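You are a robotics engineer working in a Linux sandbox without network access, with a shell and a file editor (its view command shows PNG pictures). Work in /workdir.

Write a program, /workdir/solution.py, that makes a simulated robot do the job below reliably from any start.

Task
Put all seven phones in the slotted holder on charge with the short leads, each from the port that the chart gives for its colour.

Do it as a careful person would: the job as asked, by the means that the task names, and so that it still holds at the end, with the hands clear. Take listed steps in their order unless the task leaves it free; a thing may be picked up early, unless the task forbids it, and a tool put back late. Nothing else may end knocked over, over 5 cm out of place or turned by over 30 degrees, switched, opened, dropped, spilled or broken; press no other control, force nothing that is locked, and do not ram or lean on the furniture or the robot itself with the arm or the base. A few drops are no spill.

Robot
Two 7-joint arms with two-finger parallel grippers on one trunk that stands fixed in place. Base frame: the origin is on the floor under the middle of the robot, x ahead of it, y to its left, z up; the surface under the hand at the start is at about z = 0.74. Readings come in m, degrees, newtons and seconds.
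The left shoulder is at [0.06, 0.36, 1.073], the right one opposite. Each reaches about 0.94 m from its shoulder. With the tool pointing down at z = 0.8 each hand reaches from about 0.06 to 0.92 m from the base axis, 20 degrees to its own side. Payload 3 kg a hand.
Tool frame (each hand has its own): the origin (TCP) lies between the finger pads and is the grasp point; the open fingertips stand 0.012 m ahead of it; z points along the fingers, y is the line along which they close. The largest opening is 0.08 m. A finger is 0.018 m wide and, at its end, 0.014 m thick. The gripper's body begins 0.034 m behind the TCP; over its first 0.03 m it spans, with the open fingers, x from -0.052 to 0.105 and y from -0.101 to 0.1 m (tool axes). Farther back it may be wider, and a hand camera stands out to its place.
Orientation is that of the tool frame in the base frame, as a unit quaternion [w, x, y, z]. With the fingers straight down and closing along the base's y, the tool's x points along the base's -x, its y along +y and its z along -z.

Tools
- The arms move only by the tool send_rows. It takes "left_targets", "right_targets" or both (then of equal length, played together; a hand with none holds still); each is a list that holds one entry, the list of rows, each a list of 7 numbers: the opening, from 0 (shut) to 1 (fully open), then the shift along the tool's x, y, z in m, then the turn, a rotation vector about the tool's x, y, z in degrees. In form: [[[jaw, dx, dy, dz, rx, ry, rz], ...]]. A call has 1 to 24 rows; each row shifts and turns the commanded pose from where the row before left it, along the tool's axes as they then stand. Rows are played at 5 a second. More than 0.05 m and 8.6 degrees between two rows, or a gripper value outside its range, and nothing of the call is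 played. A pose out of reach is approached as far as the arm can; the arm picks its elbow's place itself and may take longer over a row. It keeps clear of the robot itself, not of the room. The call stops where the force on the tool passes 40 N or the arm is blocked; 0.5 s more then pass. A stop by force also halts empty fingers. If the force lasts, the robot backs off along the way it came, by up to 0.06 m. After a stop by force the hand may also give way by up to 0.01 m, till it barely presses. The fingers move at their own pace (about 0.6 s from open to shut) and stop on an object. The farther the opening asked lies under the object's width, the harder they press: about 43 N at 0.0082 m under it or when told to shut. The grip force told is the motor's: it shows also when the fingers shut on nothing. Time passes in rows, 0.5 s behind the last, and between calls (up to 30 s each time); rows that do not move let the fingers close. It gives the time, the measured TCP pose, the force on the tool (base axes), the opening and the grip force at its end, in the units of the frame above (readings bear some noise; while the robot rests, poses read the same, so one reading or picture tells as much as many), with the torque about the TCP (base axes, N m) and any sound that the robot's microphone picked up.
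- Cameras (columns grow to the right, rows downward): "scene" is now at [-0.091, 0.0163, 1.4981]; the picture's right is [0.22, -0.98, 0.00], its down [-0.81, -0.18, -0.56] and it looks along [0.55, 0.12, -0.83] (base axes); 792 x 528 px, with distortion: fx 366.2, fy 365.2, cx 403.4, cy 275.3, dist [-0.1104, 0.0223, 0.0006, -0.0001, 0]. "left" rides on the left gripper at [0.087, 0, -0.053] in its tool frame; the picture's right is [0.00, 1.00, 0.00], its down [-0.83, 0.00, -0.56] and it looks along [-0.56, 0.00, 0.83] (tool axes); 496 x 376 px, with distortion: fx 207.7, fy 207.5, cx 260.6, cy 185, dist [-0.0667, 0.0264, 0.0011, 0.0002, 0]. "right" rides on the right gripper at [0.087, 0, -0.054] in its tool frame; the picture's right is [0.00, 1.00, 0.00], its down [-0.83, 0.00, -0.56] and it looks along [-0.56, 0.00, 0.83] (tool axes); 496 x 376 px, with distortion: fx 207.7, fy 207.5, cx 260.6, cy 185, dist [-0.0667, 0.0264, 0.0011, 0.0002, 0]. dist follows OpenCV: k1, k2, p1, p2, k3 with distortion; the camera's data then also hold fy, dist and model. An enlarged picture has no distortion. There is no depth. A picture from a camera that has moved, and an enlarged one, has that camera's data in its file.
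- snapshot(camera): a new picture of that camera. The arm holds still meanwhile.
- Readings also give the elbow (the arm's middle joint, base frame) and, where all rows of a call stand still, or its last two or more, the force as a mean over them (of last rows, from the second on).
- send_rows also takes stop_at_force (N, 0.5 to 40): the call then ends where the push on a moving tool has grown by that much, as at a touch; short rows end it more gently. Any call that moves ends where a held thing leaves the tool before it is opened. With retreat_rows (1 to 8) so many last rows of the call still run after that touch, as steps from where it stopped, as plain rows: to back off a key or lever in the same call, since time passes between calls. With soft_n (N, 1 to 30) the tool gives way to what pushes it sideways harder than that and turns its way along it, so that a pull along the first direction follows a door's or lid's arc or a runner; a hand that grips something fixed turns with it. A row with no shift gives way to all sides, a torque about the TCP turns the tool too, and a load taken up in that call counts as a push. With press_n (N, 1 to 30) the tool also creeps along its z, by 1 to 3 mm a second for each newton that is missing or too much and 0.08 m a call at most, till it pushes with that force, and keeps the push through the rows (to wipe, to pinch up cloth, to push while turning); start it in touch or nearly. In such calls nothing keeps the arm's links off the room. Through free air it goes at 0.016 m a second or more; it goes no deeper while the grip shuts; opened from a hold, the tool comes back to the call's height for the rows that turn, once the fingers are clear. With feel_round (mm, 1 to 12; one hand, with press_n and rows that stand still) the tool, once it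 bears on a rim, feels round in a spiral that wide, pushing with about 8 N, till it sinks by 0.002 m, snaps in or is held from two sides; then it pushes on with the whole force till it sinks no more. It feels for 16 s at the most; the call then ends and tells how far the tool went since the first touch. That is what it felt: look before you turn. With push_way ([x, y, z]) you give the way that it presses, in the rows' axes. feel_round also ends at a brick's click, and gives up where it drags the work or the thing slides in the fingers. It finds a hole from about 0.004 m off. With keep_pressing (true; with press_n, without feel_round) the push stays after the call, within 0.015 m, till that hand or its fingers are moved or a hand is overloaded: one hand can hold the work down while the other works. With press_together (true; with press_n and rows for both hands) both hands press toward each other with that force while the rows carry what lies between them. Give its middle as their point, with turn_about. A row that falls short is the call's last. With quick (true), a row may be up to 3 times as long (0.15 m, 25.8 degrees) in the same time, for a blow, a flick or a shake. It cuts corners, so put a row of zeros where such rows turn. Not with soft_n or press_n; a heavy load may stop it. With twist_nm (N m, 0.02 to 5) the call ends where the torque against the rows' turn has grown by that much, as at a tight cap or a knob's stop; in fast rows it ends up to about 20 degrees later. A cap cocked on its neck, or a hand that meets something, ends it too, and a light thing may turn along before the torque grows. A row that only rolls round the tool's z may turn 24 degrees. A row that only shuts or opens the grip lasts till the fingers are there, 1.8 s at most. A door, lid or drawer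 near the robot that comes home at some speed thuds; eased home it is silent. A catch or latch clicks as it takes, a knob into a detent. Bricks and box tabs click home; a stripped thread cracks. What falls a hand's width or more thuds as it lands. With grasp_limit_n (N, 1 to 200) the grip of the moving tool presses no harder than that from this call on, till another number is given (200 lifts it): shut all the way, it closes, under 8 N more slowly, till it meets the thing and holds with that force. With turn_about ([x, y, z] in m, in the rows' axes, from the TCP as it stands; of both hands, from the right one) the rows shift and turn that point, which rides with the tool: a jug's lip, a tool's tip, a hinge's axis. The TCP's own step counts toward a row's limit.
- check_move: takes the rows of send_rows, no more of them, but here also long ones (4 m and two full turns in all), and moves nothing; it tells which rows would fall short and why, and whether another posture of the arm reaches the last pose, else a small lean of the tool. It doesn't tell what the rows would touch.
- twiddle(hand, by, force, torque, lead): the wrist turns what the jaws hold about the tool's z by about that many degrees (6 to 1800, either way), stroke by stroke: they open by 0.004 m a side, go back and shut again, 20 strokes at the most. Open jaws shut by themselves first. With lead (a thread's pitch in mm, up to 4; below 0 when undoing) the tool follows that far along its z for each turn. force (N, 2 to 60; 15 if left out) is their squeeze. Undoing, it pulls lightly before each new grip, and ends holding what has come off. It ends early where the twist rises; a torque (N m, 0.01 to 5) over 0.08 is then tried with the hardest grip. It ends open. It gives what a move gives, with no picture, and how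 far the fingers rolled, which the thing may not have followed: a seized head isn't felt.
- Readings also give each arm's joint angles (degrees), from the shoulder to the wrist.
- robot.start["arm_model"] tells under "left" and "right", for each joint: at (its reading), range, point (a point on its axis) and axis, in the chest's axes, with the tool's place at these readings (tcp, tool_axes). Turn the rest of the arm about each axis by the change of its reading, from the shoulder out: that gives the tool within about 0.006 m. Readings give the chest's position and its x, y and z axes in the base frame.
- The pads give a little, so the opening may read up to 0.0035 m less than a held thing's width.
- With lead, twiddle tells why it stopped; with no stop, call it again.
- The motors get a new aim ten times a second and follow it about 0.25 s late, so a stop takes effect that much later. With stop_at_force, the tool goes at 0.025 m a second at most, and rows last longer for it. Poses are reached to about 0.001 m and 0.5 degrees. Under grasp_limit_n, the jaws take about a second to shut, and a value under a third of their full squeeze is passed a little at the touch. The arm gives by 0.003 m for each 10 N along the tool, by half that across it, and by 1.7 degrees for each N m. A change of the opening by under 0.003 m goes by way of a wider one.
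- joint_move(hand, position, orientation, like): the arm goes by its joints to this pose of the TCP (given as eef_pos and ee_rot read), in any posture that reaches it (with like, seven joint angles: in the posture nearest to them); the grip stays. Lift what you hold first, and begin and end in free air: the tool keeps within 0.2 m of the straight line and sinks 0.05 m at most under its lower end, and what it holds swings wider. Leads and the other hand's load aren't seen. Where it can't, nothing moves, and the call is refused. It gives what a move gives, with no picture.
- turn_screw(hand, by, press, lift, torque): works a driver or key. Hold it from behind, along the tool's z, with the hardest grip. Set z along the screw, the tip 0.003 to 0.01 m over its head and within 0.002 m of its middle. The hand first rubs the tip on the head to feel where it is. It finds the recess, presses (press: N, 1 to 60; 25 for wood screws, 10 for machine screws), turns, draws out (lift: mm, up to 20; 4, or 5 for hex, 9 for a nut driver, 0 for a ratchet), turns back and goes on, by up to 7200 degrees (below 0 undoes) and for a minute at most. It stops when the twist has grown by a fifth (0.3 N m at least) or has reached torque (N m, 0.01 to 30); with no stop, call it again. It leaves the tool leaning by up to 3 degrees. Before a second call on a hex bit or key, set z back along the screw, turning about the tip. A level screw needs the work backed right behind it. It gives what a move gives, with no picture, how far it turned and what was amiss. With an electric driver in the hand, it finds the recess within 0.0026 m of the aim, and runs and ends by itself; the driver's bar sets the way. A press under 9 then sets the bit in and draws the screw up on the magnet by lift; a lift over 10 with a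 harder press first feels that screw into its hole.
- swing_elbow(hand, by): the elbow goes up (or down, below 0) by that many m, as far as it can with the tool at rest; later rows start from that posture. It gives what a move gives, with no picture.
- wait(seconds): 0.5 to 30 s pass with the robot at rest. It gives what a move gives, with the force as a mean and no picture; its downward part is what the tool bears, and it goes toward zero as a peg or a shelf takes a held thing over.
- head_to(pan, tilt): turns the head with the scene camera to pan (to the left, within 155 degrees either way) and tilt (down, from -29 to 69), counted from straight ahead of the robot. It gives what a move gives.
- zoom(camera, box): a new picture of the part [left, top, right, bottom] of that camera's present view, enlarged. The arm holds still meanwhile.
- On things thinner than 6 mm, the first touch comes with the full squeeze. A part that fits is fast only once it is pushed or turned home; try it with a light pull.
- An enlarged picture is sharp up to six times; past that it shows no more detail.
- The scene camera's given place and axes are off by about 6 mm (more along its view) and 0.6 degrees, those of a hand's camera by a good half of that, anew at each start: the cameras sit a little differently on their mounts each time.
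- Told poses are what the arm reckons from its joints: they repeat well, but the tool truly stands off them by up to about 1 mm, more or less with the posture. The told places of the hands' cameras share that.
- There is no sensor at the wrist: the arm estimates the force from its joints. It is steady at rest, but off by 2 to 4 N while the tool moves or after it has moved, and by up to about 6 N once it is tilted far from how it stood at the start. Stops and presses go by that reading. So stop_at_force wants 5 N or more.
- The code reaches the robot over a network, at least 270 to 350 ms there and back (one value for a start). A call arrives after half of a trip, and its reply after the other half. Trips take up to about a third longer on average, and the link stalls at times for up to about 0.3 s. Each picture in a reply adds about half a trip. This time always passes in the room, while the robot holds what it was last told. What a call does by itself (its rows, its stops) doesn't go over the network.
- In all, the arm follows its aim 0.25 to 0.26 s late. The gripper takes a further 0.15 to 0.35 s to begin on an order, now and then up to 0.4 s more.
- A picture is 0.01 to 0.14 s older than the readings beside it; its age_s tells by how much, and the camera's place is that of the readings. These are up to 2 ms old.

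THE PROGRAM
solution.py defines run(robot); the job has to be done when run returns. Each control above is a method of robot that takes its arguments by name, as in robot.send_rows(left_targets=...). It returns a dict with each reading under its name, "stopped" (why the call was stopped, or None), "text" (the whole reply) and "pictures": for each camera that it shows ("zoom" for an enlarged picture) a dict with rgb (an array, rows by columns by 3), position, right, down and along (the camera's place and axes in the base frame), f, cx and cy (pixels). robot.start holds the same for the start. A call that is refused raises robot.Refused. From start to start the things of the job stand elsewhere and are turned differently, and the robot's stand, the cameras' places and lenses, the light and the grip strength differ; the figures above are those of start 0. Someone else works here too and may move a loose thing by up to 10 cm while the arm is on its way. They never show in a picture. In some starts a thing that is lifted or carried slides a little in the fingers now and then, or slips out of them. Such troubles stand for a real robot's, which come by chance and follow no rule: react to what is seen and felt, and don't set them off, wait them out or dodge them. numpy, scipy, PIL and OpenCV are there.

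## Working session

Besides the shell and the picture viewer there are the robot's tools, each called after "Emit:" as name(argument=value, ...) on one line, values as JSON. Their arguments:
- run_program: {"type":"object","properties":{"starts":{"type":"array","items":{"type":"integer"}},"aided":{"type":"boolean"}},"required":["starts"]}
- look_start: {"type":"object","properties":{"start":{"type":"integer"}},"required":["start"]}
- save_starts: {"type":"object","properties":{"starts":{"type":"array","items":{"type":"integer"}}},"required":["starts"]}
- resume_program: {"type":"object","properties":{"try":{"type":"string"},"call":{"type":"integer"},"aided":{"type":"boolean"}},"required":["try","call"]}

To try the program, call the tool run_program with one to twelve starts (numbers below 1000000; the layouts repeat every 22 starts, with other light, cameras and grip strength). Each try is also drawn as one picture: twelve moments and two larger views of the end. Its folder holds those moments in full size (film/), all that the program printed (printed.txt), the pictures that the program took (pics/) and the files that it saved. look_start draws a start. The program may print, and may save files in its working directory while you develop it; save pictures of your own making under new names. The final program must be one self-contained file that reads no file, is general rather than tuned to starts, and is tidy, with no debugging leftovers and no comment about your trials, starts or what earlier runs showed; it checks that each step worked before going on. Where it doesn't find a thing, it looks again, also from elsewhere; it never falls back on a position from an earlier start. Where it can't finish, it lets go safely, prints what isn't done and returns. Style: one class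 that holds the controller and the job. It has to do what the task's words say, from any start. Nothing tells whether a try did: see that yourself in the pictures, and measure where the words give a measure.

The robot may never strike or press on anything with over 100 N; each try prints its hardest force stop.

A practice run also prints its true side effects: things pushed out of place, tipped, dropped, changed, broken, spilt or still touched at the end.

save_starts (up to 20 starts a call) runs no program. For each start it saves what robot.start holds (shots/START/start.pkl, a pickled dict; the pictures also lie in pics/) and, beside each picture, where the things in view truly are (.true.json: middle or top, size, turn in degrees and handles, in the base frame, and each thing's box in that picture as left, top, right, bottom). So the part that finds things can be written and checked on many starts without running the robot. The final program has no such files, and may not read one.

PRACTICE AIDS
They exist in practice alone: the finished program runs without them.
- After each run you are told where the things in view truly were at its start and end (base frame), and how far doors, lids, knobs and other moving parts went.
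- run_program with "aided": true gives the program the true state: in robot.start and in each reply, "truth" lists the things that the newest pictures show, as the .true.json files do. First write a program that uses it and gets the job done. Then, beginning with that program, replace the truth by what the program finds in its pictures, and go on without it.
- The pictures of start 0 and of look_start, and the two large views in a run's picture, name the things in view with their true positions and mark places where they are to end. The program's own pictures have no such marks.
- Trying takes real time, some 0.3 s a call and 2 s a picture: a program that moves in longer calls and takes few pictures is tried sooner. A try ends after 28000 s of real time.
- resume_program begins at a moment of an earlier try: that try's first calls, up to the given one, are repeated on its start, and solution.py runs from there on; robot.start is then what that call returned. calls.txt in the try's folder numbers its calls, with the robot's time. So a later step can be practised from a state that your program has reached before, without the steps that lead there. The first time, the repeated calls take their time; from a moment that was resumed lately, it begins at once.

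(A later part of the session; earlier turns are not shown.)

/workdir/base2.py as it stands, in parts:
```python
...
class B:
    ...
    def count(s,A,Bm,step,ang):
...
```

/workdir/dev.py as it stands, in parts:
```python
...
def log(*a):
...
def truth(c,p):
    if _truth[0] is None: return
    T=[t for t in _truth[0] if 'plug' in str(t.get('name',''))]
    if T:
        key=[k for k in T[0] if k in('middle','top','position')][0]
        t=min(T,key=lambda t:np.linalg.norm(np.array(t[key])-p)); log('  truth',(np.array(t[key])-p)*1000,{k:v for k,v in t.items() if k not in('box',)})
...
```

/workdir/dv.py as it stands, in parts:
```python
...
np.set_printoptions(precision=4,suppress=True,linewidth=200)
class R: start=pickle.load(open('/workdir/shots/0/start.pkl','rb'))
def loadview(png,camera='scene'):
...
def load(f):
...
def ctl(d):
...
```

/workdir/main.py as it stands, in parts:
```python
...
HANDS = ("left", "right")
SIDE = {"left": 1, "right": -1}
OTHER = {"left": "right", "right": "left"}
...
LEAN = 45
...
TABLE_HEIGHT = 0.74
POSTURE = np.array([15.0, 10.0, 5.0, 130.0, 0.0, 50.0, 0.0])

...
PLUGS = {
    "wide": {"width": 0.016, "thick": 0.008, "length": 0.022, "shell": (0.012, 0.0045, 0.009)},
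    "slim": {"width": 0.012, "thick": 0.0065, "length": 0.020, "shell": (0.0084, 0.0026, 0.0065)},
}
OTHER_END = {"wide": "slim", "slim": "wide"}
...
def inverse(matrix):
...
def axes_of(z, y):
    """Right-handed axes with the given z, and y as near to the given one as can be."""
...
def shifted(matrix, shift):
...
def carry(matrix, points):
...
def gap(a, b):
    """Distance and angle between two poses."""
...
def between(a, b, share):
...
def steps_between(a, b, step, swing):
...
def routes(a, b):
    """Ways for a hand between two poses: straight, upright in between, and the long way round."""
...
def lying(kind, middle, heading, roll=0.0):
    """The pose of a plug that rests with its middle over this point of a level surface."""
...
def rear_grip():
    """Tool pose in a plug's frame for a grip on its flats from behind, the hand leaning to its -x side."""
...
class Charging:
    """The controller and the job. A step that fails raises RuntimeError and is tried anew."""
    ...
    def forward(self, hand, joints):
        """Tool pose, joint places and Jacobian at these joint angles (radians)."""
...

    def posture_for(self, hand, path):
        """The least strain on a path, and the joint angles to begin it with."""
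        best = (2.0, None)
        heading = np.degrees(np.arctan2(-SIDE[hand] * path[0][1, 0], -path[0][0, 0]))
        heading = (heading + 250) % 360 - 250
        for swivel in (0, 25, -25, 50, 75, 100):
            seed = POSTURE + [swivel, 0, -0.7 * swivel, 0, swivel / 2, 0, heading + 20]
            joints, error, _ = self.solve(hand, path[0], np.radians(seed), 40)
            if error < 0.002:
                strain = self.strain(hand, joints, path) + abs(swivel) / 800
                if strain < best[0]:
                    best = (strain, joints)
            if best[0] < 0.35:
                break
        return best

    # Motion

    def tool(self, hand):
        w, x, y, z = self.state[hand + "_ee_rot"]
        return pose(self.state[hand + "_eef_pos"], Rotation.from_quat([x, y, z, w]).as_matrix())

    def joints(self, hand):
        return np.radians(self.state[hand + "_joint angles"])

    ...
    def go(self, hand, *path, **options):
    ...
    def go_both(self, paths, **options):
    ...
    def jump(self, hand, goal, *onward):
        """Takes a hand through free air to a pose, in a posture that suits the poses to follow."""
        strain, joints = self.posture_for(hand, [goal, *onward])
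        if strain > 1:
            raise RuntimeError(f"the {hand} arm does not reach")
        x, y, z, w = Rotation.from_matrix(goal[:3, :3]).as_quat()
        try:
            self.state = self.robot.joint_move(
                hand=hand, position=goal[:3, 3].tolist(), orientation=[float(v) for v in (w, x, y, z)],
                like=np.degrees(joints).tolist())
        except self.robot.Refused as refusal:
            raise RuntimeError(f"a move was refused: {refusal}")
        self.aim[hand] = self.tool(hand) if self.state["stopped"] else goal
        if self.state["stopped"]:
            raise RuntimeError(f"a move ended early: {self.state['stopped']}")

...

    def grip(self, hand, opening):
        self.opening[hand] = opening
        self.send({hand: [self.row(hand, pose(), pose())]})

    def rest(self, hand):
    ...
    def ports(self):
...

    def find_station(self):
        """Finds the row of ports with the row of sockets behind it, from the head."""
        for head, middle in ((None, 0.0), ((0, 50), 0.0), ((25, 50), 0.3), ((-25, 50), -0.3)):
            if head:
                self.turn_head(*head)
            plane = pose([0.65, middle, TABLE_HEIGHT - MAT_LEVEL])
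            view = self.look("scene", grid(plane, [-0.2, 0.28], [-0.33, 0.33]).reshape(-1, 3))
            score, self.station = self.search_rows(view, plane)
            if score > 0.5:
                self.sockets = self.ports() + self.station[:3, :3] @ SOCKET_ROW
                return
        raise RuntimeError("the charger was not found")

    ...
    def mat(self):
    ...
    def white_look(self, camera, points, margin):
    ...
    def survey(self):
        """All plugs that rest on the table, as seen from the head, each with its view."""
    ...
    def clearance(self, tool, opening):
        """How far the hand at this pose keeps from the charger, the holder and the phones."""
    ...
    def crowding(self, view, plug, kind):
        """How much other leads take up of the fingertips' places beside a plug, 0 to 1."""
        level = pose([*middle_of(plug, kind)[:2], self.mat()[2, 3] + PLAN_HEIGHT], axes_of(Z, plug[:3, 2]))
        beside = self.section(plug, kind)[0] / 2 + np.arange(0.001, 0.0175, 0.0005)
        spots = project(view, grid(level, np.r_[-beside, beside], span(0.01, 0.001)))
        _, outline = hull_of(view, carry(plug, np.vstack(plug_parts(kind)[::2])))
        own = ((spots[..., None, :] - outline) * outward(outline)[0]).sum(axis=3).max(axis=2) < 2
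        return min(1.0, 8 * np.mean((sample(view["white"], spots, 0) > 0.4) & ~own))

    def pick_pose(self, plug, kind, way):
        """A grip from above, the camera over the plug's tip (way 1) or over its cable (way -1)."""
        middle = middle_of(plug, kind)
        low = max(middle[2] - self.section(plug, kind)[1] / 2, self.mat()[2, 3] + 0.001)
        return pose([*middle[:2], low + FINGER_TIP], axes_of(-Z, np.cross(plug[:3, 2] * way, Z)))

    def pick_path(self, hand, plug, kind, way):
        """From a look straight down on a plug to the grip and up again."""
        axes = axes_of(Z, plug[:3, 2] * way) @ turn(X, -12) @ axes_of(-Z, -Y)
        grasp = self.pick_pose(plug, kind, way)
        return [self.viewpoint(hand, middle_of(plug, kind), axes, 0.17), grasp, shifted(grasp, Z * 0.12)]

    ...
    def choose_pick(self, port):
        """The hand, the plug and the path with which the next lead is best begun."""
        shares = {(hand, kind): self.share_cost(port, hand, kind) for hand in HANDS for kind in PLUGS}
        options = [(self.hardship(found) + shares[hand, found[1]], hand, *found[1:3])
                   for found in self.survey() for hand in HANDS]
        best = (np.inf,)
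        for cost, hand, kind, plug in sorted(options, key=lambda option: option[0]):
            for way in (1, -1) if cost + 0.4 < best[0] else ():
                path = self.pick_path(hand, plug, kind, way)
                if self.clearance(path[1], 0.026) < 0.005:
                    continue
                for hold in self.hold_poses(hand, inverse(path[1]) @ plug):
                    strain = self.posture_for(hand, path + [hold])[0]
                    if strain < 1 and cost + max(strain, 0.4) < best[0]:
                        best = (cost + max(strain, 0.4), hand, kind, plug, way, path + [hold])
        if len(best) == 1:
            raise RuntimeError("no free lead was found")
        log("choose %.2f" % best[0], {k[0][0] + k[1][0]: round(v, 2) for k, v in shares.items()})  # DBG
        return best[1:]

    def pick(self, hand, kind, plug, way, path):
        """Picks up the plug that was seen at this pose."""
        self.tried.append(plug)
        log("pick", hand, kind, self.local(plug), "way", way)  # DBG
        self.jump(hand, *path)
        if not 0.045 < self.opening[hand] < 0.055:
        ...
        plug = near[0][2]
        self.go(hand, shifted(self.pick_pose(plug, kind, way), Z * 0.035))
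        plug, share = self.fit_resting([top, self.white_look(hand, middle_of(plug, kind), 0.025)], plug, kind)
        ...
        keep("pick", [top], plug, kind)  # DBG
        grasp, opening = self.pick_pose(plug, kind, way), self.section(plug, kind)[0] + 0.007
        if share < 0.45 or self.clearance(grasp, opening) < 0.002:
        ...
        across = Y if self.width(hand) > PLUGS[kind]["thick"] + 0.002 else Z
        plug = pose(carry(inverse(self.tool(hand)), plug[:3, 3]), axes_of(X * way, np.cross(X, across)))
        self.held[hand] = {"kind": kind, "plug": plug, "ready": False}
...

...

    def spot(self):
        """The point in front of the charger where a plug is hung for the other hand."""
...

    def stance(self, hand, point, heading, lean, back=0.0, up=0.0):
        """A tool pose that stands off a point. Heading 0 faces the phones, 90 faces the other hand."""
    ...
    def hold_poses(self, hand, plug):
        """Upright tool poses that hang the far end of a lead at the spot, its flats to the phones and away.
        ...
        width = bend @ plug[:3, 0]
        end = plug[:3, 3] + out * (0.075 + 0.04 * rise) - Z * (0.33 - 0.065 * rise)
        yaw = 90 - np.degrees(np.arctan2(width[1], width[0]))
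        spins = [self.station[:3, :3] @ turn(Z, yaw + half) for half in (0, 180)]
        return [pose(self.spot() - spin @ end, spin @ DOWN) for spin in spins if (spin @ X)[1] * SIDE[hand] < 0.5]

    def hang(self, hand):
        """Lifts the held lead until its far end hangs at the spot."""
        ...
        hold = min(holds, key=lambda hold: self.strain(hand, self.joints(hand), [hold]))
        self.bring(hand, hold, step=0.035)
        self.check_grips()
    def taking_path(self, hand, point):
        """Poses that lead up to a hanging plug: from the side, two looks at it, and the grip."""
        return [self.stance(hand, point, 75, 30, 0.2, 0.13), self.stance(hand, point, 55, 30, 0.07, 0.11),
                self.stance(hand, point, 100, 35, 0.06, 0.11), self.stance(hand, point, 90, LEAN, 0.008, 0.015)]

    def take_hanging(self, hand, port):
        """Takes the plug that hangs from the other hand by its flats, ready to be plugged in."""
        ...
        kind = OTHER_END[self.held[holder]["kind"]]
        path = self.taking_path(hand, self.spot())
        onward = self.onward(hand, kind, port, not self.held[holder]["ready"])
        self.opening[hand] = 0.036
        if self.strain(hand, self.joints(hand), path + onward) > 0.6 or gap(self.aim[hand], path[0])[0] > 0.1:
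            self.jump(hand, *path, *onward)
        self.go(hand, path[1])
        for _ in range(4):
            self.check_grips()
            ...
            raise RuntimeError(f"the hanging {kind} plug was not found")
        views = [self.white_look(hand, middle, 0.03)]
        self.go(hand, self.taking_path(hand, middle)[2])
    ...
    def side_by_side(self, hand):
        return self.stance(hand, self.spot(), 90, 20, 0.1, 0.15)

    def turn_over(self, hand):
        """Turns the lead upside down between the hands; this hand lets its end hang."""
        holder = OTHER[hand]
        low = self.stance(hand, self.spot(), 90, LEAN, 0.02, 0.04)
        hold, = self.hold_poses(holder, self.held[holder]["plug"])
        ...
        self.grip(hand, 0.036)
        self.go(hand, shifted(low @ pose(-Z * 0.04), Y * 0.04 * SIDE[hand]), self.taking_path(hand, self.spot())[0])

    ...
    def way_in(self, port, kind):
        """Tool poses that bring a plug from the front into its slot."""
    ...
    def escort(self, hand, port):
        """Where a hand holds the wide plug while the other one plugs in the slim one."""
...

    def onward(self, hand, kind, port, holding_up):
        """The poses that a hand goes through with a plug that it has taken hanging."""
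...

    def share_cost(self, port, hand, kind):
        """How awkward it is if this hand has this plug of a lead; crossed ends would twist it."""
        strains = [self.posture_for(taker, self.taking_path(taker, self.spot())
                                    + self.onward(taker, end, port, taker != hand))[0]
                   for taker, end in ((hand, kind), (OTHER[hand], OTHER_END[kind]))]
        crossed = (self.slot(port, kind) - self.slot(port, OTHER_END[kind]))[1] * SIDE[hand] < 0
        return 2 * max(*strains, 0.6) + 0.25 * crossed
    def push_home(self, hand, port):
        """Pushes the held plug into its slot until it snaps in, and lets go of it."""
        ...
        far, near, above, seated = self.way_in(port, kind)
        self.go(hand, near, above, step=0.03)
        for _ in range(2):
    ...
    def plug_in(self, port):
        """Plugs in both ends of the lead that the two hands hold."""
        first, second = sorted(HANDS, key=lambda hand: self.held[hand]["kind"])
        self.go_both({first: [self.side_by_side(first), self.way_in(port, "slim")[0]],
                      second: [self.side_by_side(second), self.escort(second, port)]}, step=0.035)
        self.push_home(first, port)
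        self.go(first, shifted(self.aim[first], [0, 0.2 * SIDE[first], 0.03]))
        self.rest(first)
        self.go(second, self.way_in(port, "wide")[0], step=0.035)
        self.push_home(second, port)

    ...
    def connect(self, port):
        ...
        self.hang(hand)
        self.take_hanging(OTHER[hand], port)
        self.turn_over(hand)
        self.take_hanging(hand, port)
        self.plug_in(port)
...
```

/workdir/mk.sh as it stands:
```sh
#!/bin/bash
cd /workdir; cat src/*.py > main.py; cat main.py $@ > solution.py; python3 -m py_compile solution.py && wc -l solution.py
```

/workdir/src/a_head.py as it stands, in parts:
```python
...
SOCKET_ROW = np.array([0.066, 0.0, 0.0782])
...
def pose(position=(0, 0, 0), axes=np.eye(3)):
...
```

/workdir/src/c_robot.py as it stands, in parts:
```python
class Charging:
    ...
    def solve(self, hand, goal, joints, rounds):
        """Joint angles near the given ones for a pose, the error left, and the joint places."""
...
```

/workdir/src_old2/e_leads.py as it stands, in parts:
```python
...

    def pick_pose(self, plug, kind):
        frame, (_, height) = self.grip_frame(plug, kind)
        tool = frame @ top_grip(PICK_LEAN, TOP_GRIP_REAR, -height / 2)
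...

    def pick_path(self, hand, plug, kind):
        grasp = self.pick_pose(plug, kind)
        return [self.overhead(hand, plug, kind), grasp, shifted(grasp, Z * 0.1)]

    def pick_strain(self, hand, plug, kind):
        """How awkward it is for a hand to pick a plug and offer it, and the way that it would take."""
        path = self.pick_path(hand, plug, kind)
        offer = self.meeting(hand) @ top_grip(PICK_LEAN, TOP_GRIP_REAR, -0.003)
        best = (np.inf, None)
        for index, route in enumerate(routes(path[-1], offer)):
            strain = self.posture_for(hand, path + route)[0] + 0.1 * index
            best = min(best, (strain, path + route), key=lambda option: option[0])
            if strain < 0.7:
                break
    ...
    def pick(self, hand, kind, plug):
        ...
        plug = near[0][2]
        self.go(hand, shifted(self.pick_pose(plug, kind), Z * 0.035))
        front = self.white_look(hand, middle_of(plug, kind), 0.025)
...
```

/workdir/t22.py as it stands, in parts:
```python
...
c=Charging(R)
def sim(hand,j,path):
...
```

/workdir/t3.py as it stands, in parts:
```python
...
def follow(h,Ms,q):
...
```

```bash
cd /workdir; cat > ed.py <<'E'
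def sub(f,a,b):
    f='/workdir/'+f; s=open(f).read(); assert s.count(a)==1,(f,a,s.count(a)); open(f,'w').write(s.replace(a,b))
def cut(f,a,b,new=''):
    f='/workdir/'+f; s=open(f).read(); assert s.count(a)==1,(f,a,s.count(a)); i=s.index(a); j=s.index(b,i) if b else len(s); open(f,'w').write(s[:i]+new+s[j:])
A,B,C,D,E=['src/%s.py'%n for n in ('a_head','b_plug','c_robot','d_station','e_leads')]
E
python3 - <<'X'
from ed import *
sub('dev.py',"if k in('middle','top','position')","if k in('centre',)")
sub(E,'''    def pick_pose(self, plug, kind, way):
        """A grip from above, the camera over the plug's tip (way 1) or over its cable (way -1)."""''','''    def pick_pose(self, plug, kind):
        """A grip from above, the camera on the side of the plug's tip."""''')
sub(E,'np.cross(plug[:3, 2] * way, Z)','np.cross(plug[:3, 2], Z)')
sub(E,'def pick_path(self, hand, plug, kind, way):','def pick_path(self, hand, plug, kind):')
sub(E,'axes_of(Z, plug[:3, 2] * way)','axes_of(Z, plug[:3, 2])')
sub(E,'grasp = self.pick_pose(plug, kind, way)\n','grasp = self.pick_pose(plug, kind)\n')
cut(E,'            for way in (1, -1) if','        if len(best) == 1','''            path = self.pick_path(hand, plug, kind)
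            if cost + 0.4 < best[0] and self.clearance(path[1], 0.026) > 0.005:
                for hold in self.hold_poses(hand, inverse(path[1]) @ plug):
                    strain = self.posture_for(hand, path + [hold])[0]
                    if strain < 1 and cost + max(strain, 0.4) < best[0]:
                        best = (cost + max(strain, 0.4), hand, kind, plug, path + [hold])
''')
sub(E,'def pick(self, hand, kind, plug, way, path):','def pick(self, hand, kind, plug, path):')
sub(E,', "way", way)',')')
sub(E,'self.pick_pose(plug, kind, way), Z * 0.035','self.pick_pose(plug, kind), Z * 0.035')
sub(E,'grasp, opening = self.pick_pose(plug, kind, way)','grasp, opening = self.pick_pose(plug, kind)')
sub(E,'axes_of(X * way, np.cross','axes_of(X, np.cross')
sub(E,'out * (0.075 + 0.04 * rise) - Z * (0.33 - 0.065 * rise)','out * (0.068 + 0.04 * rise) - Z * (0.322 - 0.065 * rise)')
sub(E,'if (spin @ X)[1] * SIDE[hand] < 0.5]','if (spin @ out)[1] * SIDE[hand] < 0.5]')
X
./mk.sh dev.py; cat > t23.py <<'E'
from dv import *
import main,time
main.log=lambda *a:print(*a); main.keep=lambda *a:0
for r in ('013_start0','013_start3','013_start5','013_start13','013_start2','013_start10'):
    d=load(sorted(glob.glob('runs/%s/k*survey.pkl'%r))[0]); c=ctl(d); c.targets=c.sockets[[1,3,0,5,2,6,4]]
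    print(r,c.station[:3,3]); t0=time.time()
    for port in range(7):
        o=[]
        for hand in HANDS:
            for kind in PLUGS: o.append('%s%s %.2f'%(hand[0],kind[0],c.share_cost(port,hand,kind)))
        print('  ',port+1,*o)
    print('%.1f'%(time.time()-t0))
E
python3 t23.py
```

```text
1260 solution.py
013_start0 [0.568  0.0652 0.8025]
   1 lw 4.00 ls 2.23 rw 2.23 rs 4.00
   2 lw 4.00 ls 1.74 rw 1.78 rs 4.00
   3 lw 4.25 ls 1.58 rw 1.62 rs 4.25
   4 lw 4.00 ls 2.05 rw 2.05 rs 2.06
   5 lw 4.25 ls 1.86 rw 1.86 rs 2.31
   6 lw 2.00 ls 2.31 rw 2.31 rs 1.83
   7 lw 2.18 ls 2.06 rw 4.00 rs 2.05
7.8
013_start3 [ 0.6177 -0.0352  0.8018]
   1 lw 1.72 ls 1.63 rw 1.45 rs 4.00
   2 lw 1.39 ls 1.85 rw 1.84 rs 2.00
   3 lw 1.64 ls 1.36 rw 1.36 rs 2.25
   4 lw 1.52 ls 2.31 rw 2.31 rs 1.52
   5 lw 1.45 ls 2.06 rw 1.77 rs 1.59
   6 lw 1.65 ls 4.25 rw 4.25 rs 1.69
   7 lw 1.45 ls 4.00 rw 4.00 rs 1.53
7.4
013_start5 [ 0.6678 -0.0342  0.8019]
   1 lw 1.69 ls 1.45 rw 1.45 rs 1.57
   2 lw 1.23 ls 1.45 rw 1.45 rs 1.22
   3 lw 1.79 ls 1.20 rw 1.20 rs 1.76
   4 lw 1.20 ls 1.54 rw 1.59 rs 1.20
   5 lw 1.45 ls 1.29 rw 1.46 rs 1.45
   6 lw 1.20 ls 2.05 rw 2.21 rs 1.20
   7 lw 1.45 ls 1.89 rw 2.04 rs 1.45
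7.0
013_start13 [0.7179 0.0647 0.8024]
   1 lw 1.20 ls 1.59 rw 1.56 rs 1.20
   2 lw 1.20 ls 1.50 rw 1.47 rs 1.20
   3 lw 1.59 ls 1.20 rw 1.20 rs 1.58
   4 lw 1.20 ls 1.45 rw 1.45 rs 1.30
   5 lw 1.88 ls 1.20 rw 1.20 rs 1.88
   6 lw 1.20 ls 1.45 rw 1.45 rs 1.20
   7 lw 1.45 ls 1.31 rw 1.29 rs 1.45
6.5
013_start2 [ 0.5669 -0.0846  0.8024]
   1 lw 2.06 ls 2.10 rw 2.25 rs 2.06
   2 lw 1.85 ls 2.31 rw 2.31 rs 1.80
   3 lw 2.25 ls 2.06 rw 2.06 rs 2.13
   4 lw 1.91 ls 4.25 rw 2.31 rs 1.71
   5 lw 1.60 ls 4.00 rw 4.00 rs 1.60
   6 lw 1.70 ls 4.25 rw 4.25 rs 1.58
   7 lw 2.32 ls 4.00 rw 4.00 rs 2.32
6.8
013_start10 [ 0.7181 -0.0343  0.8027]
   1 lw 1.23 ls 1.45 rw 1.45 rs 1.24
   2 lw 1.22 ls 1.45 rw 1.45 rs 1.22
   3 lw 1.45 ls 1.20 rw 1.20 rs 1.45
   4 lw 1.20 ls 1.77 rw 1.77 rs 1.20
   5 lw 1.45 ls 1.28 rw 1.20 rs 1.45
   6 lw 1.20 ls 1.45 rw 1.45 rs 1.20
   7 lw 1.49 ls 1.20 rw 1.20 rs 1.52
6.3
```

```bash
cd /workdir; cat > t24.py <<'E'
from dv import *
from t22 import sim
import t22,main,time
main.log=lambda *a:print(*a); main.keep=lambda *a:0
for r,cases in (('013_start0',[(6,'right','slim',1),(6,'left','wide',0),(3,'left','wide',0),(3,'right','slim',1)]),('013_start2',[(6,'right','wide',1),(0,'left','wide',0),(0,'right','slim',1)])):
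    d=load(sorted(glob.glob('runs/%s/k*survey.pkl'%r))[0]); c=ctl(d); c.targets=c.sockets[[1,3,0,5,2,6,4]]; t22.c=c
    for port,hand,kind,up in cases:
        path=c.taking_path(hand,c.spot())+c.onward(hand,kind,port,up)
        s,j=c.posture_for(hand,path); print(r,port+1,hand,kind,'%.2f'%s)
        if j is None: j=c.posture_for(hand,path[:4])[1]
        for p in path:
            st=c.strain(hand,j,[p]); o=sim(hand,j,[p])
            if not o: print('  fail'); break
            j=np.radians(o[0][-1]); print('   %.2f'%st,o[0][-1].round().astype(int).tolist(),'el %.2f'%o[1],'v%d'%abs(np.diff(o[0],axis=0)).max())
E
python3 t24.py
```

```text
013_start0 7 right slim 0.86
   0.79 [63, -27, -39, 171, 31, 12, -79] el 1.38 v0
   0.80 [142, -11, -88, 155, 57, -10, -63] el 1.38 v28
   0.41 [134, -24, -100, 145, 29, 19, -96] el 1.36 v6
   0.73 [152, -54, -114, 143, 29, -11, -103] el 1.23 v11
   0.73 [146, 34, -118, 127, 31, 73, -76] el 1.30 v20
   0.65 [147, 16, -112, 146, 53, 41, -96] el 1.36 v9
   0.64 [131, 62, -81, 133, 66, 21, 10] el 1.21 v14
   0.31 [100, 65, -64, 111, 74, 13, 0] el 1.17 v8
013_start0 7 left wide 0.97
   0.80 [42, -26, -23, 171, 44, 21, -95] el 1.39 v0
   0.59 [73, -3, -22, 153, 93, 1, -97] el 1.39 v14
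   0.18 [63, 2, -33, 144, 63, 39, -122] el 1.39 v6
   0.34 [62, 21, -26, 139, 105, 44, -146] el 1.34 v15
   0.58 [61, -12, -31, 152, 23, 30, -80] el 1.36 v21
   0.11 [55, -6, -42, 140, 23, 42, -94] el 1.39 v3
   0.94 [99, 49, -48, 102, 161, -22, -94] el 1.24 v26
   0.93 [83, 59, -40, 88, 161, -20, -97] el 1.18 v5
013_start0 4 left wide 2.00
   0.61 [5, -24, 17, 168, 66, 34, -109] el 1.39 v0
   0.41 [17, -3, 34, 153, 94, 4, -96] el 1.39 v8
   0.16 [7, 2, 23, 144, 61, 37, -121] el 1.39 v6
   0.29 [9, 22, 28, 138, 98, 27, -150] el 1.34 v12
   0.37 [7, -11, 24, 151, 40, 35, -92] el 1.36 v13
   0.10 [0, -3, 17, 138, 30, 43, -95] el 1.39 v4
  fail
013_start0 4 right slim 0.86
   0.79 [63, -27, -39, 171, 31, 12, -79] el 1.38 v0
   0.80 [142, -11, -88, 155, 57, -10, -63] el 1.38 v28
   0.41 [134, -24, -100, 145, 29, 19, -96] el 1.36 v6
   0.73 [152, -54, -114, 143, 29, -11, -103] el 1.23 v11
   0.73 [146, 34, -118, 127, 31, 73, -76] el 1.30 v20
   0.65 [147, 16, -112, 146, 53, 41, -96] el 1.36 v9
   0.64 [132, 58, -82, 138, 69, 16, 4] el 1.23 v14
   0.21 [98, 60, -61, 115, 79, 8, -11] el 1.20 v9
013_start2 7 right wide 2.00
   0.64 [5, -25, 16, 169, 65, 34, -109] el 1.39 v0
   0.46 [17, -4, 33, 154, 94, 4, -97] el 1.39 v8
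   0.16 [7, 2, 22, 145, 61, 37, -122] el 1.39 v6
   0.28 [9, 21, 27, 139, 98, 28, -151] el 1.34 v12
   0.50 [4, -21, 27, 133, 11, 66, -65] el 1.36 v16
   0.22 [11, -11, 19, 152, 39, 35, -92] el 1.39 v10
   0.09 [-3, -6, 4, 141, 28, 49, -109] el 1.40 v3
  fail
013_start2 1 left wide 1.03
   0.61 [50, -22, -20, 168, 52, 17, -94] el 1.40 v0
   0.33 [71, 2, -15, 148, 91, 0, -90] el 1.39 v11
   0.17 [61, 6, -25, 140, 66, 37, -120] el 1.38 v6
   0.32 [59, 23, -18, 134, 106, 39, -144] el 1.33 v14
   0.56 [62, -7, -26, 149, 28, 29, -78] el 1.35 v20
   0.11 [54, -4, -37, 139, 26, 41, -92] el 1.39 v3
   1.00 [106, 45, -58, 118, 164, -12, -99] el 1.26 v31
   1.00 [88, 54, -48, 105, 163, -9, -100] el 1.21 v6
013_start2 1 right slim 0.90
   0.72 [23, -24, -3, 170, 57, 28, -104] el 1.39 v0
   0.52 [41, -4, 10, 154, 94, 3, -98] el 1.39 v9
   0.16 [31, 1, -1, 145, 62, 38, -122] el 1.39 v5
   0.30 [32, 19, 4, 139, 101, 35, -149] el 1.35 v13
   0.55 [27, -19, 6, 133, 2, 65, -58] el 1.37 v18
   0.26 [34, -11, -5, 152, 32, 32, -87] el 1.40 v11
   0.90 [-50, -41, 99, 143, 29, 4, 33] el 1.30 v48
   0.38 [-93, -45, 129, 123, 24, -5, 30] el 1.26 v11
```

```bash
cd /workdir; cat > t25.py <<'E'
from dv import *
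from t22 import sim
import t22,main,time
c=t22.c
# static: best posture for way_in alone
for xy in ((0.568,0.115),(0.568,-0.085),(0.618,0.115),(0.618,-0.085),(0.718,0.115)):
    c.station=pose([*xy,0.802]); c.sockets=c.ports()+SOCKET_ROW; c.targets=c.sockets
    print(xy)
    for kind in PLUGS:
      for hand in HANDS:
        o=[]
        for port in (0,3,6):
            s,j=c.posture_for(hand,c.way_in(port,kind)[::3])
            # route via upright
            far,seat=c.way_in(port,kind)[::3]
            up=c.stance(hand,far[:3,3],0,10)
            s2,j2=c.posture_for(hand,[c.stance(hand,far[:3,3],90,20,.19,.04),up,far,seat])
            o.append('%.2f %s %.2f'%(s,None if j is None else np.degrees(j).round().astype(int).tolist(),s2))
        print('  ',kind,hand[0],*o,sep=' | ')
E
python3 t25.py; grep -h joint runs/013_start0/moves.txt | head -8 | cut -c1-120; grep -B1 -h joint runs/013_start0/moves.txt | awk '{print $1,$2,$3}' | sed -n 20,50p | tr '\n' ';'
```

```text
(0.568, 0.115)
   | wide | l | 2.00 None 2.00 | 1.01 [113, 45, -77, 157, -22, -24, 77] 1.00 | 0.62 [115, 44, -72, 142, -30, -8, 91] 0.62
   | wide | r | 0.42 [103, 53, -52, 103, -9, 21, 81] 0.37 | 0.27 [111, 46, -60, 125, -16, 7, 83] 0.38 | 0.61 [115, 44, -72, 142, -30, -7, 91] 0.61
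   | slim | l | 0.92 [-48, -27, 63, 166, -26, -19, 50] 0.86 | 2.00 None 0.67 | 0.49 [128, 35, -85, 143, -6, 3, 60] 0.90
   | slim | r | 0.29 [97, 38, -46, 100, -26, 31, 84] 0.34 | 0.29 [117, 38, -70, 124, -11, 15, 71] 0.34 | 0.49 [128, 35, -84, 143, -6, 3, 60] 0.90
(0.568, -0.085)
   | wide | l | 0.72 [116, 45, -75, 145, -35, -12, 95] 0.70 | 0.35 [112, 45, -63, 130, -19, 3, 85] 0.39 | 0.36 [105, 51, -54, 109, -11, 17, 81] 0.36
   | wide | r | 0.52 [114, 44, -69, 138, -26, -3, 89] 0.53 | 0.90 [114, 42, -72, 155, -10, -19, 68] 0.89 | 2.00 None 2.00
   | slim | l | 0.55 [128, 26, -93, 143, -50, 5, 92] 0.93 | 0.32 [119, 34, -73, 129, -21, 13, 77] 0.36 | 0.33 [98, 35, -48, 107, -30, 28, 86] 0.35
   | slim | r | 0.42 [127, 39, -80, 139, 10, 6, 50] 0.78 | 0.97 [-28, -9, 58, 144, -85, 15, 113] 0.60 | 0.88 [-49, -30, 67, 163, -33, -17, 61] 0.82
(0.618, 0.115)
   | wide | l | 2.00 None 2.00 | 0.91 [101, 44, -71, 150, -21, -23, 72] 0.88 | 0.58 [105, 44, -64, 137, -12, -8, 72] 0.55
   | wide | r | 0.43 [85, 48, -36, 94, -33, 25, 92] 0.40 | 0.30 [102, 49, -57, 119, -9, 6, 74] 0.35 | 0.57 [105, 44, -64, 137, -12, -8, 72] 0.54
   | slim | l | 0.93 [-74, -32, 79, 153, -56, -24, 78] 0.81 | 0.92 [-11, 0, 35, 139, -94, 17, 112] 0.90 | 0.40 [112, 30, -77, 135, -26, 3, 72] 0.41
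   | slim | r | 0.36 [75, 36, -25, 92, -42, 35, 89] 0.32 | 0.28 [97, 31, -54, 116, -35, 18, 84] 0.35 | 0.39 [112, 31, -76, 135, -25, 4, 72] 0.41
(0.618, -0.085)
   | wide | l | 0.66 [104, 44, -66, 141, -14, -12, 71] 0.63 | 0.33 [103, 47, -59, 124, -10, 2, 73] 0.36 | 0.45 [99, 54, -52, 103, -5, 17, 74] 0.33
   | wide | r | 0.49 [105, 45, -62, 133, -11, -5, 72] 0.41 | 0.82 [103, 43, -69, 147, -18, -19, 71] 0.75 | 2.00 None 2.00
   | slim | l | 0.45 [112, 27, -81, 137, -41, 2, 83] 0.45 | 0.30 [109, 38, -67, 123, -7, 11, 63] 0.34 | 0.34 [93, 40, -48, 101, -21, 26, 77] 0.33
   | slim | r | 0.34 [112, 34, -73, 132, -15, 6, 66] 0.36 | 0.87 [111, 17, -86, 138, -77, 5, 106] 0.89 | 2.00 None 0.78
(0.718, 0.115)
   | wide | l | 0.94 [62, 35, -51, 141, -17, -29, 45] 0.66 | 0.72 [78, 42, -57, 133, -21, -19, 63] 0.68 | 0.42 [82, 45, -54, 120, -27, -5, 77] 0.40
   | wide | r | 0.69 [60, 53, -15, 75, -46, 32, 90] 0.73 | 0.37 [79, 48, -43, 103, -27, 10, 80] 0.36 | 0.42 [82, 45, -54, 120, -28, -5, 77] 0.40
   | slim | l | 0.69 [73, 23, -70, 136, -47, -15, 65] 0.64 | 0.48 [82, 26, -64, 131, -33, -6, 64] 0.43 | 0.27 [69, 25, -41, 116, -52, 11, 85] 0.32
   | slim | r | 2.00 None 2.00 | 0.33 [49, 31, -9, 98, -58, 28, 89] 0.32 | 0.27 [69, 25, -41, 116, -52, 11, 85] 0.32
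1 1.6 joint l n0 p[0.45, 0.45, 1.08] q[-1, -27, -11, 144, -6, 62, -8] F[-0.1, 0.2, -1.0] w0.0800  
2 3.9 joint r n0 p[0.449, -0.45, 1.08] q[-2, -27, -10, 144, -5, 62, -9] F[0.1, 1.5, 0.4] w0.0800  
5 8.1 joint l n0 p[0.538, 0.069, 0.971] q[21, 7, 12, 128, -9, 39, 39] F[0.3, -1.7, 1.1] w0.0800  
16 27.6 joint l n0 p[0.45, 0.55, 1.08] q[-6, -21, -19, 139, -8, 62, -20] F[1.0, -1.1, -0.3] w0.0040  
17 30.9 joint r n0 p[0.541, 0.067, 0.97] q[30, 20, 14, 109, -14, 46, 52] F[1.7, -1.0, -1.4] w0.0800  
27 50.0 joint r n0 p[0.45, -0.35, 1.08] q[5, -28, -4, 146, -2, 63, 3] F[-1.8, -0.7, -0.8] w0.0049  
34 63.5 joint l n0 p[0.346, 0.183, 0.83] q[23, 4, 13, 156, -30, 39, -24] F[-0.7, -1.4, 0.3] w0.0040  
45 81.9 joint r n0 p[0.401, -0.003, 1.04] q[85, -20, -41, 149, 53, 22, 5] F[-0.3, -1.6, -0.7] w0.0049  
62 114.0 joint;68 128.5 joint;--  ;78 145.5 send_;79 148.3 joint;--  ;85 157.3 send_;86 160.4 joint;--  ;95 175.2 send_;96 177.3 joint;104 189.9 joint;--  ;114 205.4 send_;115 208.7 joint;--  ;121 219.0 send_;122 222.2 joint;--  ;131 236.4 send_;132 240.6 joint;138 253.5 joint;--  ;148 270.0 send_;149 272.6 joint;--  ;155 281.8 send_;156 285.4 joint;--  ;164 297.5 send_;165 300.6 joint;
```

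```bash
cd /workdir; cat > t26.py <<'E'
from dv import *
out={}
for n in range(20):
    st=pickle.load(open('shots/%d/start.pkl'%n,'rb')); p=st['pictures']['scene']
    T=json.load(open('shots/%d/pics/000_scene.true.json'%n))['things']
    P=np.array([t['centre'] for t in T if 'plug' in t['name']]); names=set(t['name'] for t in T)
    print(n,len(P),'x %.3f..%.3f'%(P[:,0].min(),P[:,0].max()),'y %.3f..%.3f'%(P[:,1].min(),P[:,1].max()),np.round(st['chest position'],3),names-{'wide plug','slim plug','short lead'})
E
python3 t26.py; grep -h yaw runs/*/log.txt | awk '{gsub(/[\[\]]/," "); printf "%.3f %.3f\n",$3,$4}' | sort | uniq -c
```

```text
0 10 x 0.347..0.458 y -0.160..0.276 [-0.     0.     1.073] set()
1 10 x 0.336..0.458 y -0.117..0.333 [-0.     0.     1.073] set()
2 10 x 0.349..0.464 y -0.312..0.122 [ 0.    -0.     1.073] set()
3 10 x 0.386..0.515 y -0.266..0.173 [-0.    -0.     1.073] set()
4 10 x 0.344..0.474 y -0.169..0.285 [ 0.    -0.     1.073] set()
5 10 x 0.436..0.568 y -0.300..0.184 [-0.    -0.     1.073] set()
6 10 x 0.443..0.550 y -0.262..0.184 [-0.    -0.     1.073] set()
7 10 x 0.334..0.458 y -0.162..0.274 [-0.     0.     1.073] set()
8 10 x 0.358..0.465 y -0.163..0.272 [ 0.    -0.     1.073] set()
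9 10 x 0.438..0.558 y -0.242..0.179 [-0.    -0.     1.073] set()
10 10 x 0.486..0.608 y -0.250..0.182 [-0.     0.     1.073] set()
11 10 x 0.341..0.459 y -0.269..0.172 [0.    0.    1.073] set()
12 10 x 0.507..0.609 y -0.204..0.222 [0.    0.    1.073] set()
13 10 x 0.486..0.615 y -0.153..0.285 [-0.    -0.     1.073] set()
14 10 x 0.335..0.469 y -0.159..0.272 [0.    0.    1.073] set()
15 10 x 0.339..0.464 y -0.110..0.322 [-0.     0.     1.073] set()
16 10 x 0.341..0.458 y -0.173..0.272 [0.    0.    1.073] set()
17 10 x 0.332..0.445 y -0.165..0.283 [-0.    -0.     1.073] set()
18 10 x 0.450..0.549 y -0.173..0.284 [-0.     0.     1.073] set()
19 10 x 0.461..0.555 y -0.163..0.272 [ 0.    -0.     1.073] set()
      1 0.567 -0.084
      1 0.567 -0.085
      1 0.567 0.115
      1 0.568 0.065
      1 0.568 0.066
      2 0.618 -0.035
      1 0.668 -0.034
      1 0.668 0.003
      1 0.717 0.065
      2 0.718 -0.034
      1 0.718 0.016
      1 0.718 0.065
```

```bash
cd /workdir; cat > t27.py <<'E'
from dv import *
import t22
c=t22.c; rng=np.random.default_rng(0)
lo,hi=c.arm['left']['range'].T
def marg(j): return (np.degrees(np.minimum(j-lo,hi-j))*[1,1,1,3,1,1,1]).min()
c.station=pose([0.568,0.115,0.802]); c.sockets=c.ports()+SOCKET_ROW; c.targets=c.sockets
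for kind,port in (('slim',0),('slim',1),('slim',3),('wide',0),('wide',3)):
    far,_,_,S=c.way_in(port,kind); sol=[]
    for k in range(400):
        j,e,p=c.solve('left',S,rng.uniform(lo,hi),60)
        if e<.002 and j[1]>-30 and p[3,2]>1.0: sol.append((marg(j),j,p[3]))
    sol.sort(key=lambda s:-s[0]); seen=[]
    print(kind,port+1,S[:3,3])
    for m,j,p in sol:
        if all(abs(j-o).max()>.6 for o in seen) and len(seen)<5:
            seen.append(j); print('   %.0f'%m,np.degrees(j).round().astype(int).tolist(),p.round(2),'back %.2f'%c.strain('left',j,[far]))
E
python3 t27.py
```

```text
slim 1 [0.6255 0.229  0.9052]
   39 [-86, -59, 108, 130, 125, 24, -67] [0.12 0.07 1.21] back 0.26
   38 [92, 55, -70, 129, 126, 20, -71] [0.13 0.08 1.23] back 0.29
   30 [-68, 67, 81, 136, -130, 56, 89] [0.25 0.6  1.19] back 0.37
   29 [113, -64, -100, 135, -129, 54, 90] [0.25 0.6  1.2 ] back 0.40
   14 [38, 20, -28, 121, -149, 3, -195] [0.22 0.28 1.34] back 2.00
slim 2 [0.6255 0.191  0.9052]
   42 [94, 56, -69, 127, 122, 18, -63] [0.11 0.08 1.22] back 0.26
   37 [-83, -62, 109, 128, 121, 23, -58] [0.1  0.06 1.2 ] back 0.24
   26 [118, -64, -100, 134, -128, 57, 93] [0.27 0.58 1.2 ] back 0.47
   26 [-61, 63, 80, 134, -128, 57, 93] [0.27 0.57 1.2 ] back 0.48
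   17 [-106, -36, 130, 118, 147, 0, -108] [0.18 0.16 1.3 ] back 0.79
slim 4 [0.6255 0.115  0.9052]
   42 [-86, -54, 118, 121, 110, 9, -49] [0.11 0.08 1.23] back 0.68
   42 [94, 54, -62, 120, 110, 9, -49] [0.11 0.08 1.23] back 0.68
   27 [-103, -41, 135, 112, 133, -6, -86] [0.17 0.13 1.28] back 0.58
   26 [129, -73, -98, 130, -129, 69, 93] [0.32 0.54 1.16] back 0.54
   25 [-50, 71, 81, 129, -128, 68, 94] [0.32 0.54 1.16] back 0.55
wide 1 [0.5595 0.229  0.827 ]
   22 [-76, -74, 113, 138, 142, 31, -66] [0.06 0.04 1.13] back 0.47
   20 [106, 79, -68, 139, 141, 34, -61] [0.04 0.04 1.11] back 0.45
   20 [111, -70, -108, 145, -144, 60, 98] [0.24 0.62 1.15] back 0.56
   17 [-73, 82, 73, 146, -147, 66, 90] [0.23 0.64 1.1 ] back 0.56
   8 [8, 20, 6, 135, -149, 22, -201] [0.24 0.33 1.34] back 0.90
wide 4 [0.5595 0.115  0.827 ]
   31 [-76, -66, 119, 126, 133, 13, -56] [0.06 0.05 1.16] back 0.27
   30 [106, 69, -62, 127, 131, 16, -52] [0.04 0.04 1.15] back 0.25
   25 [67, 32, -40, 123, -139, 9, -184] [0.2  0.18 1.31] back 0.88
   18 [-51, 78, 74, 138, -141, 74, 101] [0.32 0.56 1.12] back 0.68
   18 [-119, -30, 145, 125, -135, 11, -191] [0.2  0.19 1.31] back 2.00
```

```bash
cd /workdir; python3 - <<'X'
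from ed import *
cut(A,'POSTURE =','\nCOUNT','''POSTURES = np.array([[15 + swivel, 10, 5 - 0.7 * swivel, 130, swivel / 2, 50, 20] for swivel in (0, 25, -25, 50, 80)]
                    + [[95, 50, -65, 128, 120, 25, -65]])
''')
cut(C,'    def posture_for','    # Motion','''    def postures(self, hand, path):
        """Joint angles to begin a path with, each with the strain on that path."""
        heading = np.degrees(np.arctan2(-SIDE[hand] * path[0][1, 0], -path[0][0, 0]))
        heading = (heading + 250) % 360 - 250
        for index, seed in enumerate(POSTURES):
            joints, error, _ = self.solve(hand, path[0], np.radians(seed + np.eye(7)[6] * heading), 40)
            if error < 0.002:
                yield self.strain(hand, joints, path) + 0.02 * index, joints

    def posture_for(self, hand, path):
        """An easy one of those postures, else the least awkward one."""
        best = (2.0, None)
        for option in self.postures(hand, path):
            best = min(best, option, key=lambda option: option[0])
            if best[0] < 0.35:
                break
        return best

    def stages(self, hand, goal, joints):
        """Poses on the straight way to a goal, with joint angles that lead over to the given ones."""
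        start, first = self.aim[hand], self.joints(hand)
        count = int(np.degrees(abs(joints - first).max()) / 40) + 1
        stages = [(start, first)]
        for share in np.arange(1, count + 1) / count:
            place = between(start, goal, share)
            angles, error, _ = self.solve(hand, place, first + (joints - first) * share, 30)
            halfway = self.forward(hand, (stages[-1][1] + angles) / 2)[0]
            if error > 0.002 or gap(halfway, between(stages[-1][0], place, 0.5))[0] > 0.035:
                return None
            stages.append((place, angles))
        return stages[1:]

''')
cut(C,'''        x, y, z, w = Rotation.from_matrix(goal''','    def grip(self','''        self.move_joints(hand, goal, joints)

    def move_joints(self, hand, goal, joints):
        x, y, z, w = Rotation.from_matrix(goal[:3, :3]).as_quat()
        try:
            self.state = self.robot.joint_move(
                hand=hand, position=goal[:3, 3].tolist(), orientation=[float(v) for v in (w, x, y, z)],
                like=np.degrees(joints).tolist())
        except self.robot.Refused as refusal:
            raise RuntimeError(f"a move was refused: {refusal}")
        log("  like off", np.degrees(self.joints(hand) - joints).round()) if abs(self.joints(hand) - joints).max() > 0.1 else 0  # DBG
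        self.aim[hand] = self.tool(hand) if self.state["stopped"] else goal
        if self.state["stopped"]:
            raise RuntimeError(f"a move ended early: {self.state['stopped']}")

    def bring(self, hand, goal, *onward):
        """Carries a load to a pose, by the way of turning and in the posture that suit the poses to follow."""
        joints = self.joints(hand)
        options = [(self.strain(hand, joints, route + list(onward)) + 0.05 * index, route, None)
                   for index, route in enumerate(routes(self.aim[hand], goal))]
        if min(option[0] for option in options) > 0.65:
            for strain, posture in self.postures(hand, [goal, *onward]):
                stages = self.stages(hand, goal, posture)
                if stages:
                    options.append((strain + 0.05 * len(stages), None, stages))
        strain, route, stages = min(options, key=lambda option: option[0])
        log("  bring", hand, "%.2f" % strain, len(route) if route else "stages %d" % len(stages)) if strain > 0.6 or stages or len(route) > 1 else 0  # DBG
        if route:
            self.go(hand, *route, step=0.035)
        for stage in stages or ():
            self.move_joints(hand, *stage)

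''')
cut(E,'    def spot(self):','    def stance','''    def spot(self, taker):
        """The point in front of the charger where a plug is hung for this hand."""
        return carry(self.mat(), [-0.135, -0.7 * self.station[1, 3] - 0.03 * SIDE[taker], 0.065])

''')
sub(E,'pose(self.spot() - spin @ end','pose(self.spot(OTHER[hand]) - spin @ end')
sub(E,'self.bring(hand, hold, step=0.035)','self.bring(hand, hold)')
cut(E,'        return [self.stance(hand, point, 75','    def take_hanging','''        return [self.stance(hand, point, 90, 25, 0.17, 0.13), self.stance(hand, point, 60, 24, 0.08, 0.12),
                self.stance(hand, point, 105, 35, 0.06, 0.11), self.stance(hand, point, 90, LEAN, 0.008, 0.015)]

''')
sub(E,'def take_hanging(self, hand, port):','def take_hanging(self, hand):')
cut(E,'        path = self.taking_path(hand, self.spot())\n','        self.opening[hand] = 0.036\n','''        spot = self.spot(hand)
        path = self.taking_path(hand, spot) + [self.side_by_side(hand)]
''')
sub(E,'path + onward) > 0.6','path) > 0.6')
sub(E,'self.jump(hand, *path, *onward)','self.jump(hand, *path)')
s=open(E).read(); i=s.index('        for _ in range(4):'); j=s.index('        views = [self.white_look(hand, middle, 0.03)]')
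open(E,'w').write(s[:i]+s[i:j].replace('self.spot()','spot')+s[j:])
sub(E,'self.stance(hand, self.spot(), 90, 20, 0.1, 0.15)','self.stance(hand, self.spot(hand), 90, 20, 0.13, 0.15)')
sub(E,'self.stance(hand, self.spot(), 90, LEAN, 0.02, 0.04)','self.stance(hand, self.spot(hand), 90, LEAN, 0.02, 0.04)')
sub(E,'self.taking_path(hand, self.spot())[0])','self.taking_path(hand, self.spot(hand))[0])')
cut(E,'    def onward(','        crossed =','''    def share_cost(self, port, hand, kind):
        """How awkward it is if this hand has this plug of a lead; crossed ends would twist it."""
        strains = [self.posture_for(taker, self.way_in(port, end)[::3])[0]
                   for taker, end in ((hand, kind), (OTHER[hand], OTHER_END[kind]))]
''')
cut(E,'        self.go_both({first: [self.side_by_side(first), self.way_in','        self.push_home(first','''        front = self.stance(first, self.way_in(port, "slim")[0][:3, 3], 45, 20)
        self.go_both({first: [self.side_by_side(first), front],
                      second: [self.side_by_side(second), self.escort(second, port)]}, step=0.035)
''')
sub(E,'''        self.go(second, self.way_in(port, "wide")[0], step=0.035)\n''','')
sub(E,'''        self.go(hand, near, above, step=0.03)''','''        self.bring(hand, far, near, seated)
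        self.go(hand, near, above, step=0.03)''')
sub(E,'self.take_hanging(OTHER[hand], port)','self.take_hanging(OTHER[hand])')
sub(E,'self.take_hanging(hand, port)','self.take_hanging(hand)')
X
./mk.sh dev.py; cat > t28.py <<'E'
# dry run of the choreography with a kinematic stand-in
from dv import *
import main,time,sys
LOG=[]
main.log=lambda *a:LOG.append(' '.join(map(str,a))); main.keep=lambda *a:0
class K(Charging):
    def joints(s,h): return s.J[h]
    def tool(s,h): return s.aim[h]
    def move_joints(s,h,g,j): s.J[h]=j; s.aim[h]=g
    def travel(s,paths,**o):
        for h,p in paths.items():
            st=s.strain(h,s.J[h],list(p)); 
            if st>.7: LOG.append('%s:%s%.2f'%(s.tag,h[0],st))
            here=s.aim[h]
            for g in p:
                n=steps_between(here,g,.04,8)
                for k in range(n): s.J[h]=s.solve(h,between(here,g,(k+1)/n),s.J[h],8)[0]
                here=g
            s.aim[h]=here
        return True
    def grip(s,h,o): pass
    def holding(s,h): return True
    def wide_look(s): return 0
K.aim={}
def make(xy):
    c=K.__new__(K); b=Charging(R); c.__dict__.update(b.__dict__); c.J={h:b.joints(h) for h in HANDS}
    c.station=pose([*xy,0.802]); c.sockets=c.ports()+SOCKET_ROW; c.targets=c.sockets[[1,3,0,5,2,6,4]]; return c
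def take(c,h,kind):
    c.tag='take'; path=c.taking_path(h,c.spot(h))+[c.side_by_side(h)]
    if c.strain(h,c.J[h],path)>.6 or gap(c.aim[h],path[0])[0]>.1: c.jump(h,*path)
    c.go(h,*path[1:4]); c.held[h]={'kind':kind,'plug':inverse(rear_grip()),'ready':True}
def ph(c,h,port):
    c.tag='in'+c.held[h]['kind'][0]; far,near,above,seated=c.way_in(port,c.held[h]['kind']); c.bring(h,far,near,seated); c.go(h,near,above,seated,seated@pose(-Z*.04),shifted(far,Z*.07)); del c.held[h]
K.push_home=ph
for xy in ((0.568,0.115),(0.568,0.065),(0.568,-0.085),(0.618,-0.035),(0.718,0.065)):
    c=make(xy); print(xy)
    for n,port in enumerate(range(6,-1,-1)):
        LOG.clear(); c.held={}
        for h in HANDS: c.rest(h)
        sh={(h,k):c.share_cost(port,h,k) for h in HANDS for k in PLUGS}; opts=[]
        for (h,k),s in sh.items():
            sd=1 if k=='wide' else -1; plug=c.mat()@lying(k,np.array([-.22+.03*n,.19*sd,0]),90*sd); path=c.pick_path(h,plug,k)
            for hold in c.hold_poses(h,inverse(path[1])@plug): opts.append((s+max(.4,c.posture_for(h,path+[hold])[0]),h,k,plug,path+[hold]))
        cost,h,k,plug,path=min(opts,key=lambda o:o[0])
        try:
            c.tag='pick'; c.jump(h,*path); c.go(h,*path[1:3]); c.held[h]={'kind':k,'plug':inverse(path[1])@plug,'ready':False}
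            c.tag='hang'; c.hang(h); take(c,OTHER[h],OTHER_END[k]); c.tag='over'; c.turn_over(h); take(c,h,k); c.tag='front'; c.plug_in(port)
        except RuntimeError as e: LOG.append('ERR %s %s'%(c.tag,e))
        print('  ',port+1,h[0],k,'%.2f/%.2f'%(cost,sh[h,k]),*[l.strip().replace('bring ','b').replace('stages ','S') for l in LOG],sep=' ')
E
time python3 t28.py
```

```text
1280 solution.py
(0.568, 0.115)
   7 r slim 1.88/1.48 bright 0.47 S3 ins:r2.00 bleft 0.83 S4
   6 r slim 1.77/1.37 bright 0.84 S3 bleft 2.00 1 inw:l2.00 inw:l0.99
   5 r slim 1.85/1.45 bright 0.64 1 bleft 2.00 1 inw:l2.00 inw:l0.99
   4 l wide 1.60/1.20 bright 0.50 S3 ins:r2.00 bleft 2.00 1 inw:l2.00 inw:l0.98
   3 l wide 1.85/1.45 bleft 2.00 1 inw:l2.00 inw:l2.00
   2 l wide 1.72/1.32 bright 0.44 S3 ins:r0.90 bleft 2.00 1 inw:l2.00 inw:l2.00
   1 l wide 1.84/1.44 bleft 2.00 1 inw:l2.00 inw:l2.00
(0.568, 0.065)
   7 r slim 1.85/1.45 bright 0.52 S3 ins:r2.00 bleft 0.71 S5
   6 r slim 2.33/1.93 bright 0.61 1 bleft 0.83 S5
   5 r slim 1.93/1.53 bright 0.45 S3 ins:r0.94 bleft 2.00 1 inw:l2.00 inw:l0.99
   4 l wide 2.12/1.72 bright 0.91 1 ins:r0.83 ins:r0.91 bleft 2.00 1 inw:l2.00 inw:l0.99
   3 l wide 1.85/1.45 bleft 2.00 1 inw:l2.00 inw:l0.99
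   2 l wide 1.60/1.20 bright 0.48 S3 ins:r2.00 bleft 2.00 1 inw:l2.00 inw:l0.98
   1 l wide 1.67/1.27 bright 0.42 S3 ins:r0.81 bleft 2.00 1 inw:l2.00 inw:l2.00
(0.568, -0.085)
   7 l wide 2.12/1.72 bright 0.66 1 bleft 0.61 S5
   6 l wide 1.60/1.20 bright 0.86 3 ins:r0.81
   5 r wide 2.24/1.20 ERR pick the right arm does not reach
   4 l wide 1.60/1.20 bright 0.74 1 ins:r0.74 bleft 0.55 S4
   3 l wide 1.85/1.45 bright 0.57 S4 ins:r2.00 bleft 0.71 S5
   2 l wide 2.17/1.77 bleft 0.83 S5
   1 l wide 2.08/1.68 bright 0.88 1 ins:r0.84 ins:r0.88 bleft 0.91 S4
(0.618, -0.035)
   7 l wide 1.85/1.45 bright 0.50 S3
   6 l wide 1.60/1.20 bright 0.90 1 ins:r0.90 ins:r0.88
   5 l wide 1.85/1.45 bright 0.52 S3 bleft 0.60 1
   4 l wide 1.60/1.20 bright 0.91 1 ins:r0.83 ins:r0.91
   3 l wide 1.85/1.45 bleft 0.80 S4
   2 l wide 1.60/1.20 bright 0.47 S3 bleft 0.70 S3 inw:l0.85
   1 l wide 1.60/1.20 bright 0.47 S3 ins:r0.77 bleft 0.62 S4
(0.718, 0.065)
   7 l wide 1.85/1.45
   6 l wide 1.60/1.20
   5 l wide 1.85/1.45 bright 0.45 S3 bleft 0.55 3
   4 l wide 1.60/1.20 bleft 0.61 3
   3 l slim 2.04/1.20 pick:l0.74 ins:l1.00 bright 0.59 S5
   2 l wide 1.60/1.20 bright 0.65 1 bleft 0.69 S3
   1 l wide 1.60/1.20 bright 0.57 S3 bleft 0.69 S3
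real	0m26.905s
user	0m27.046s
sys	0m0.044s
```

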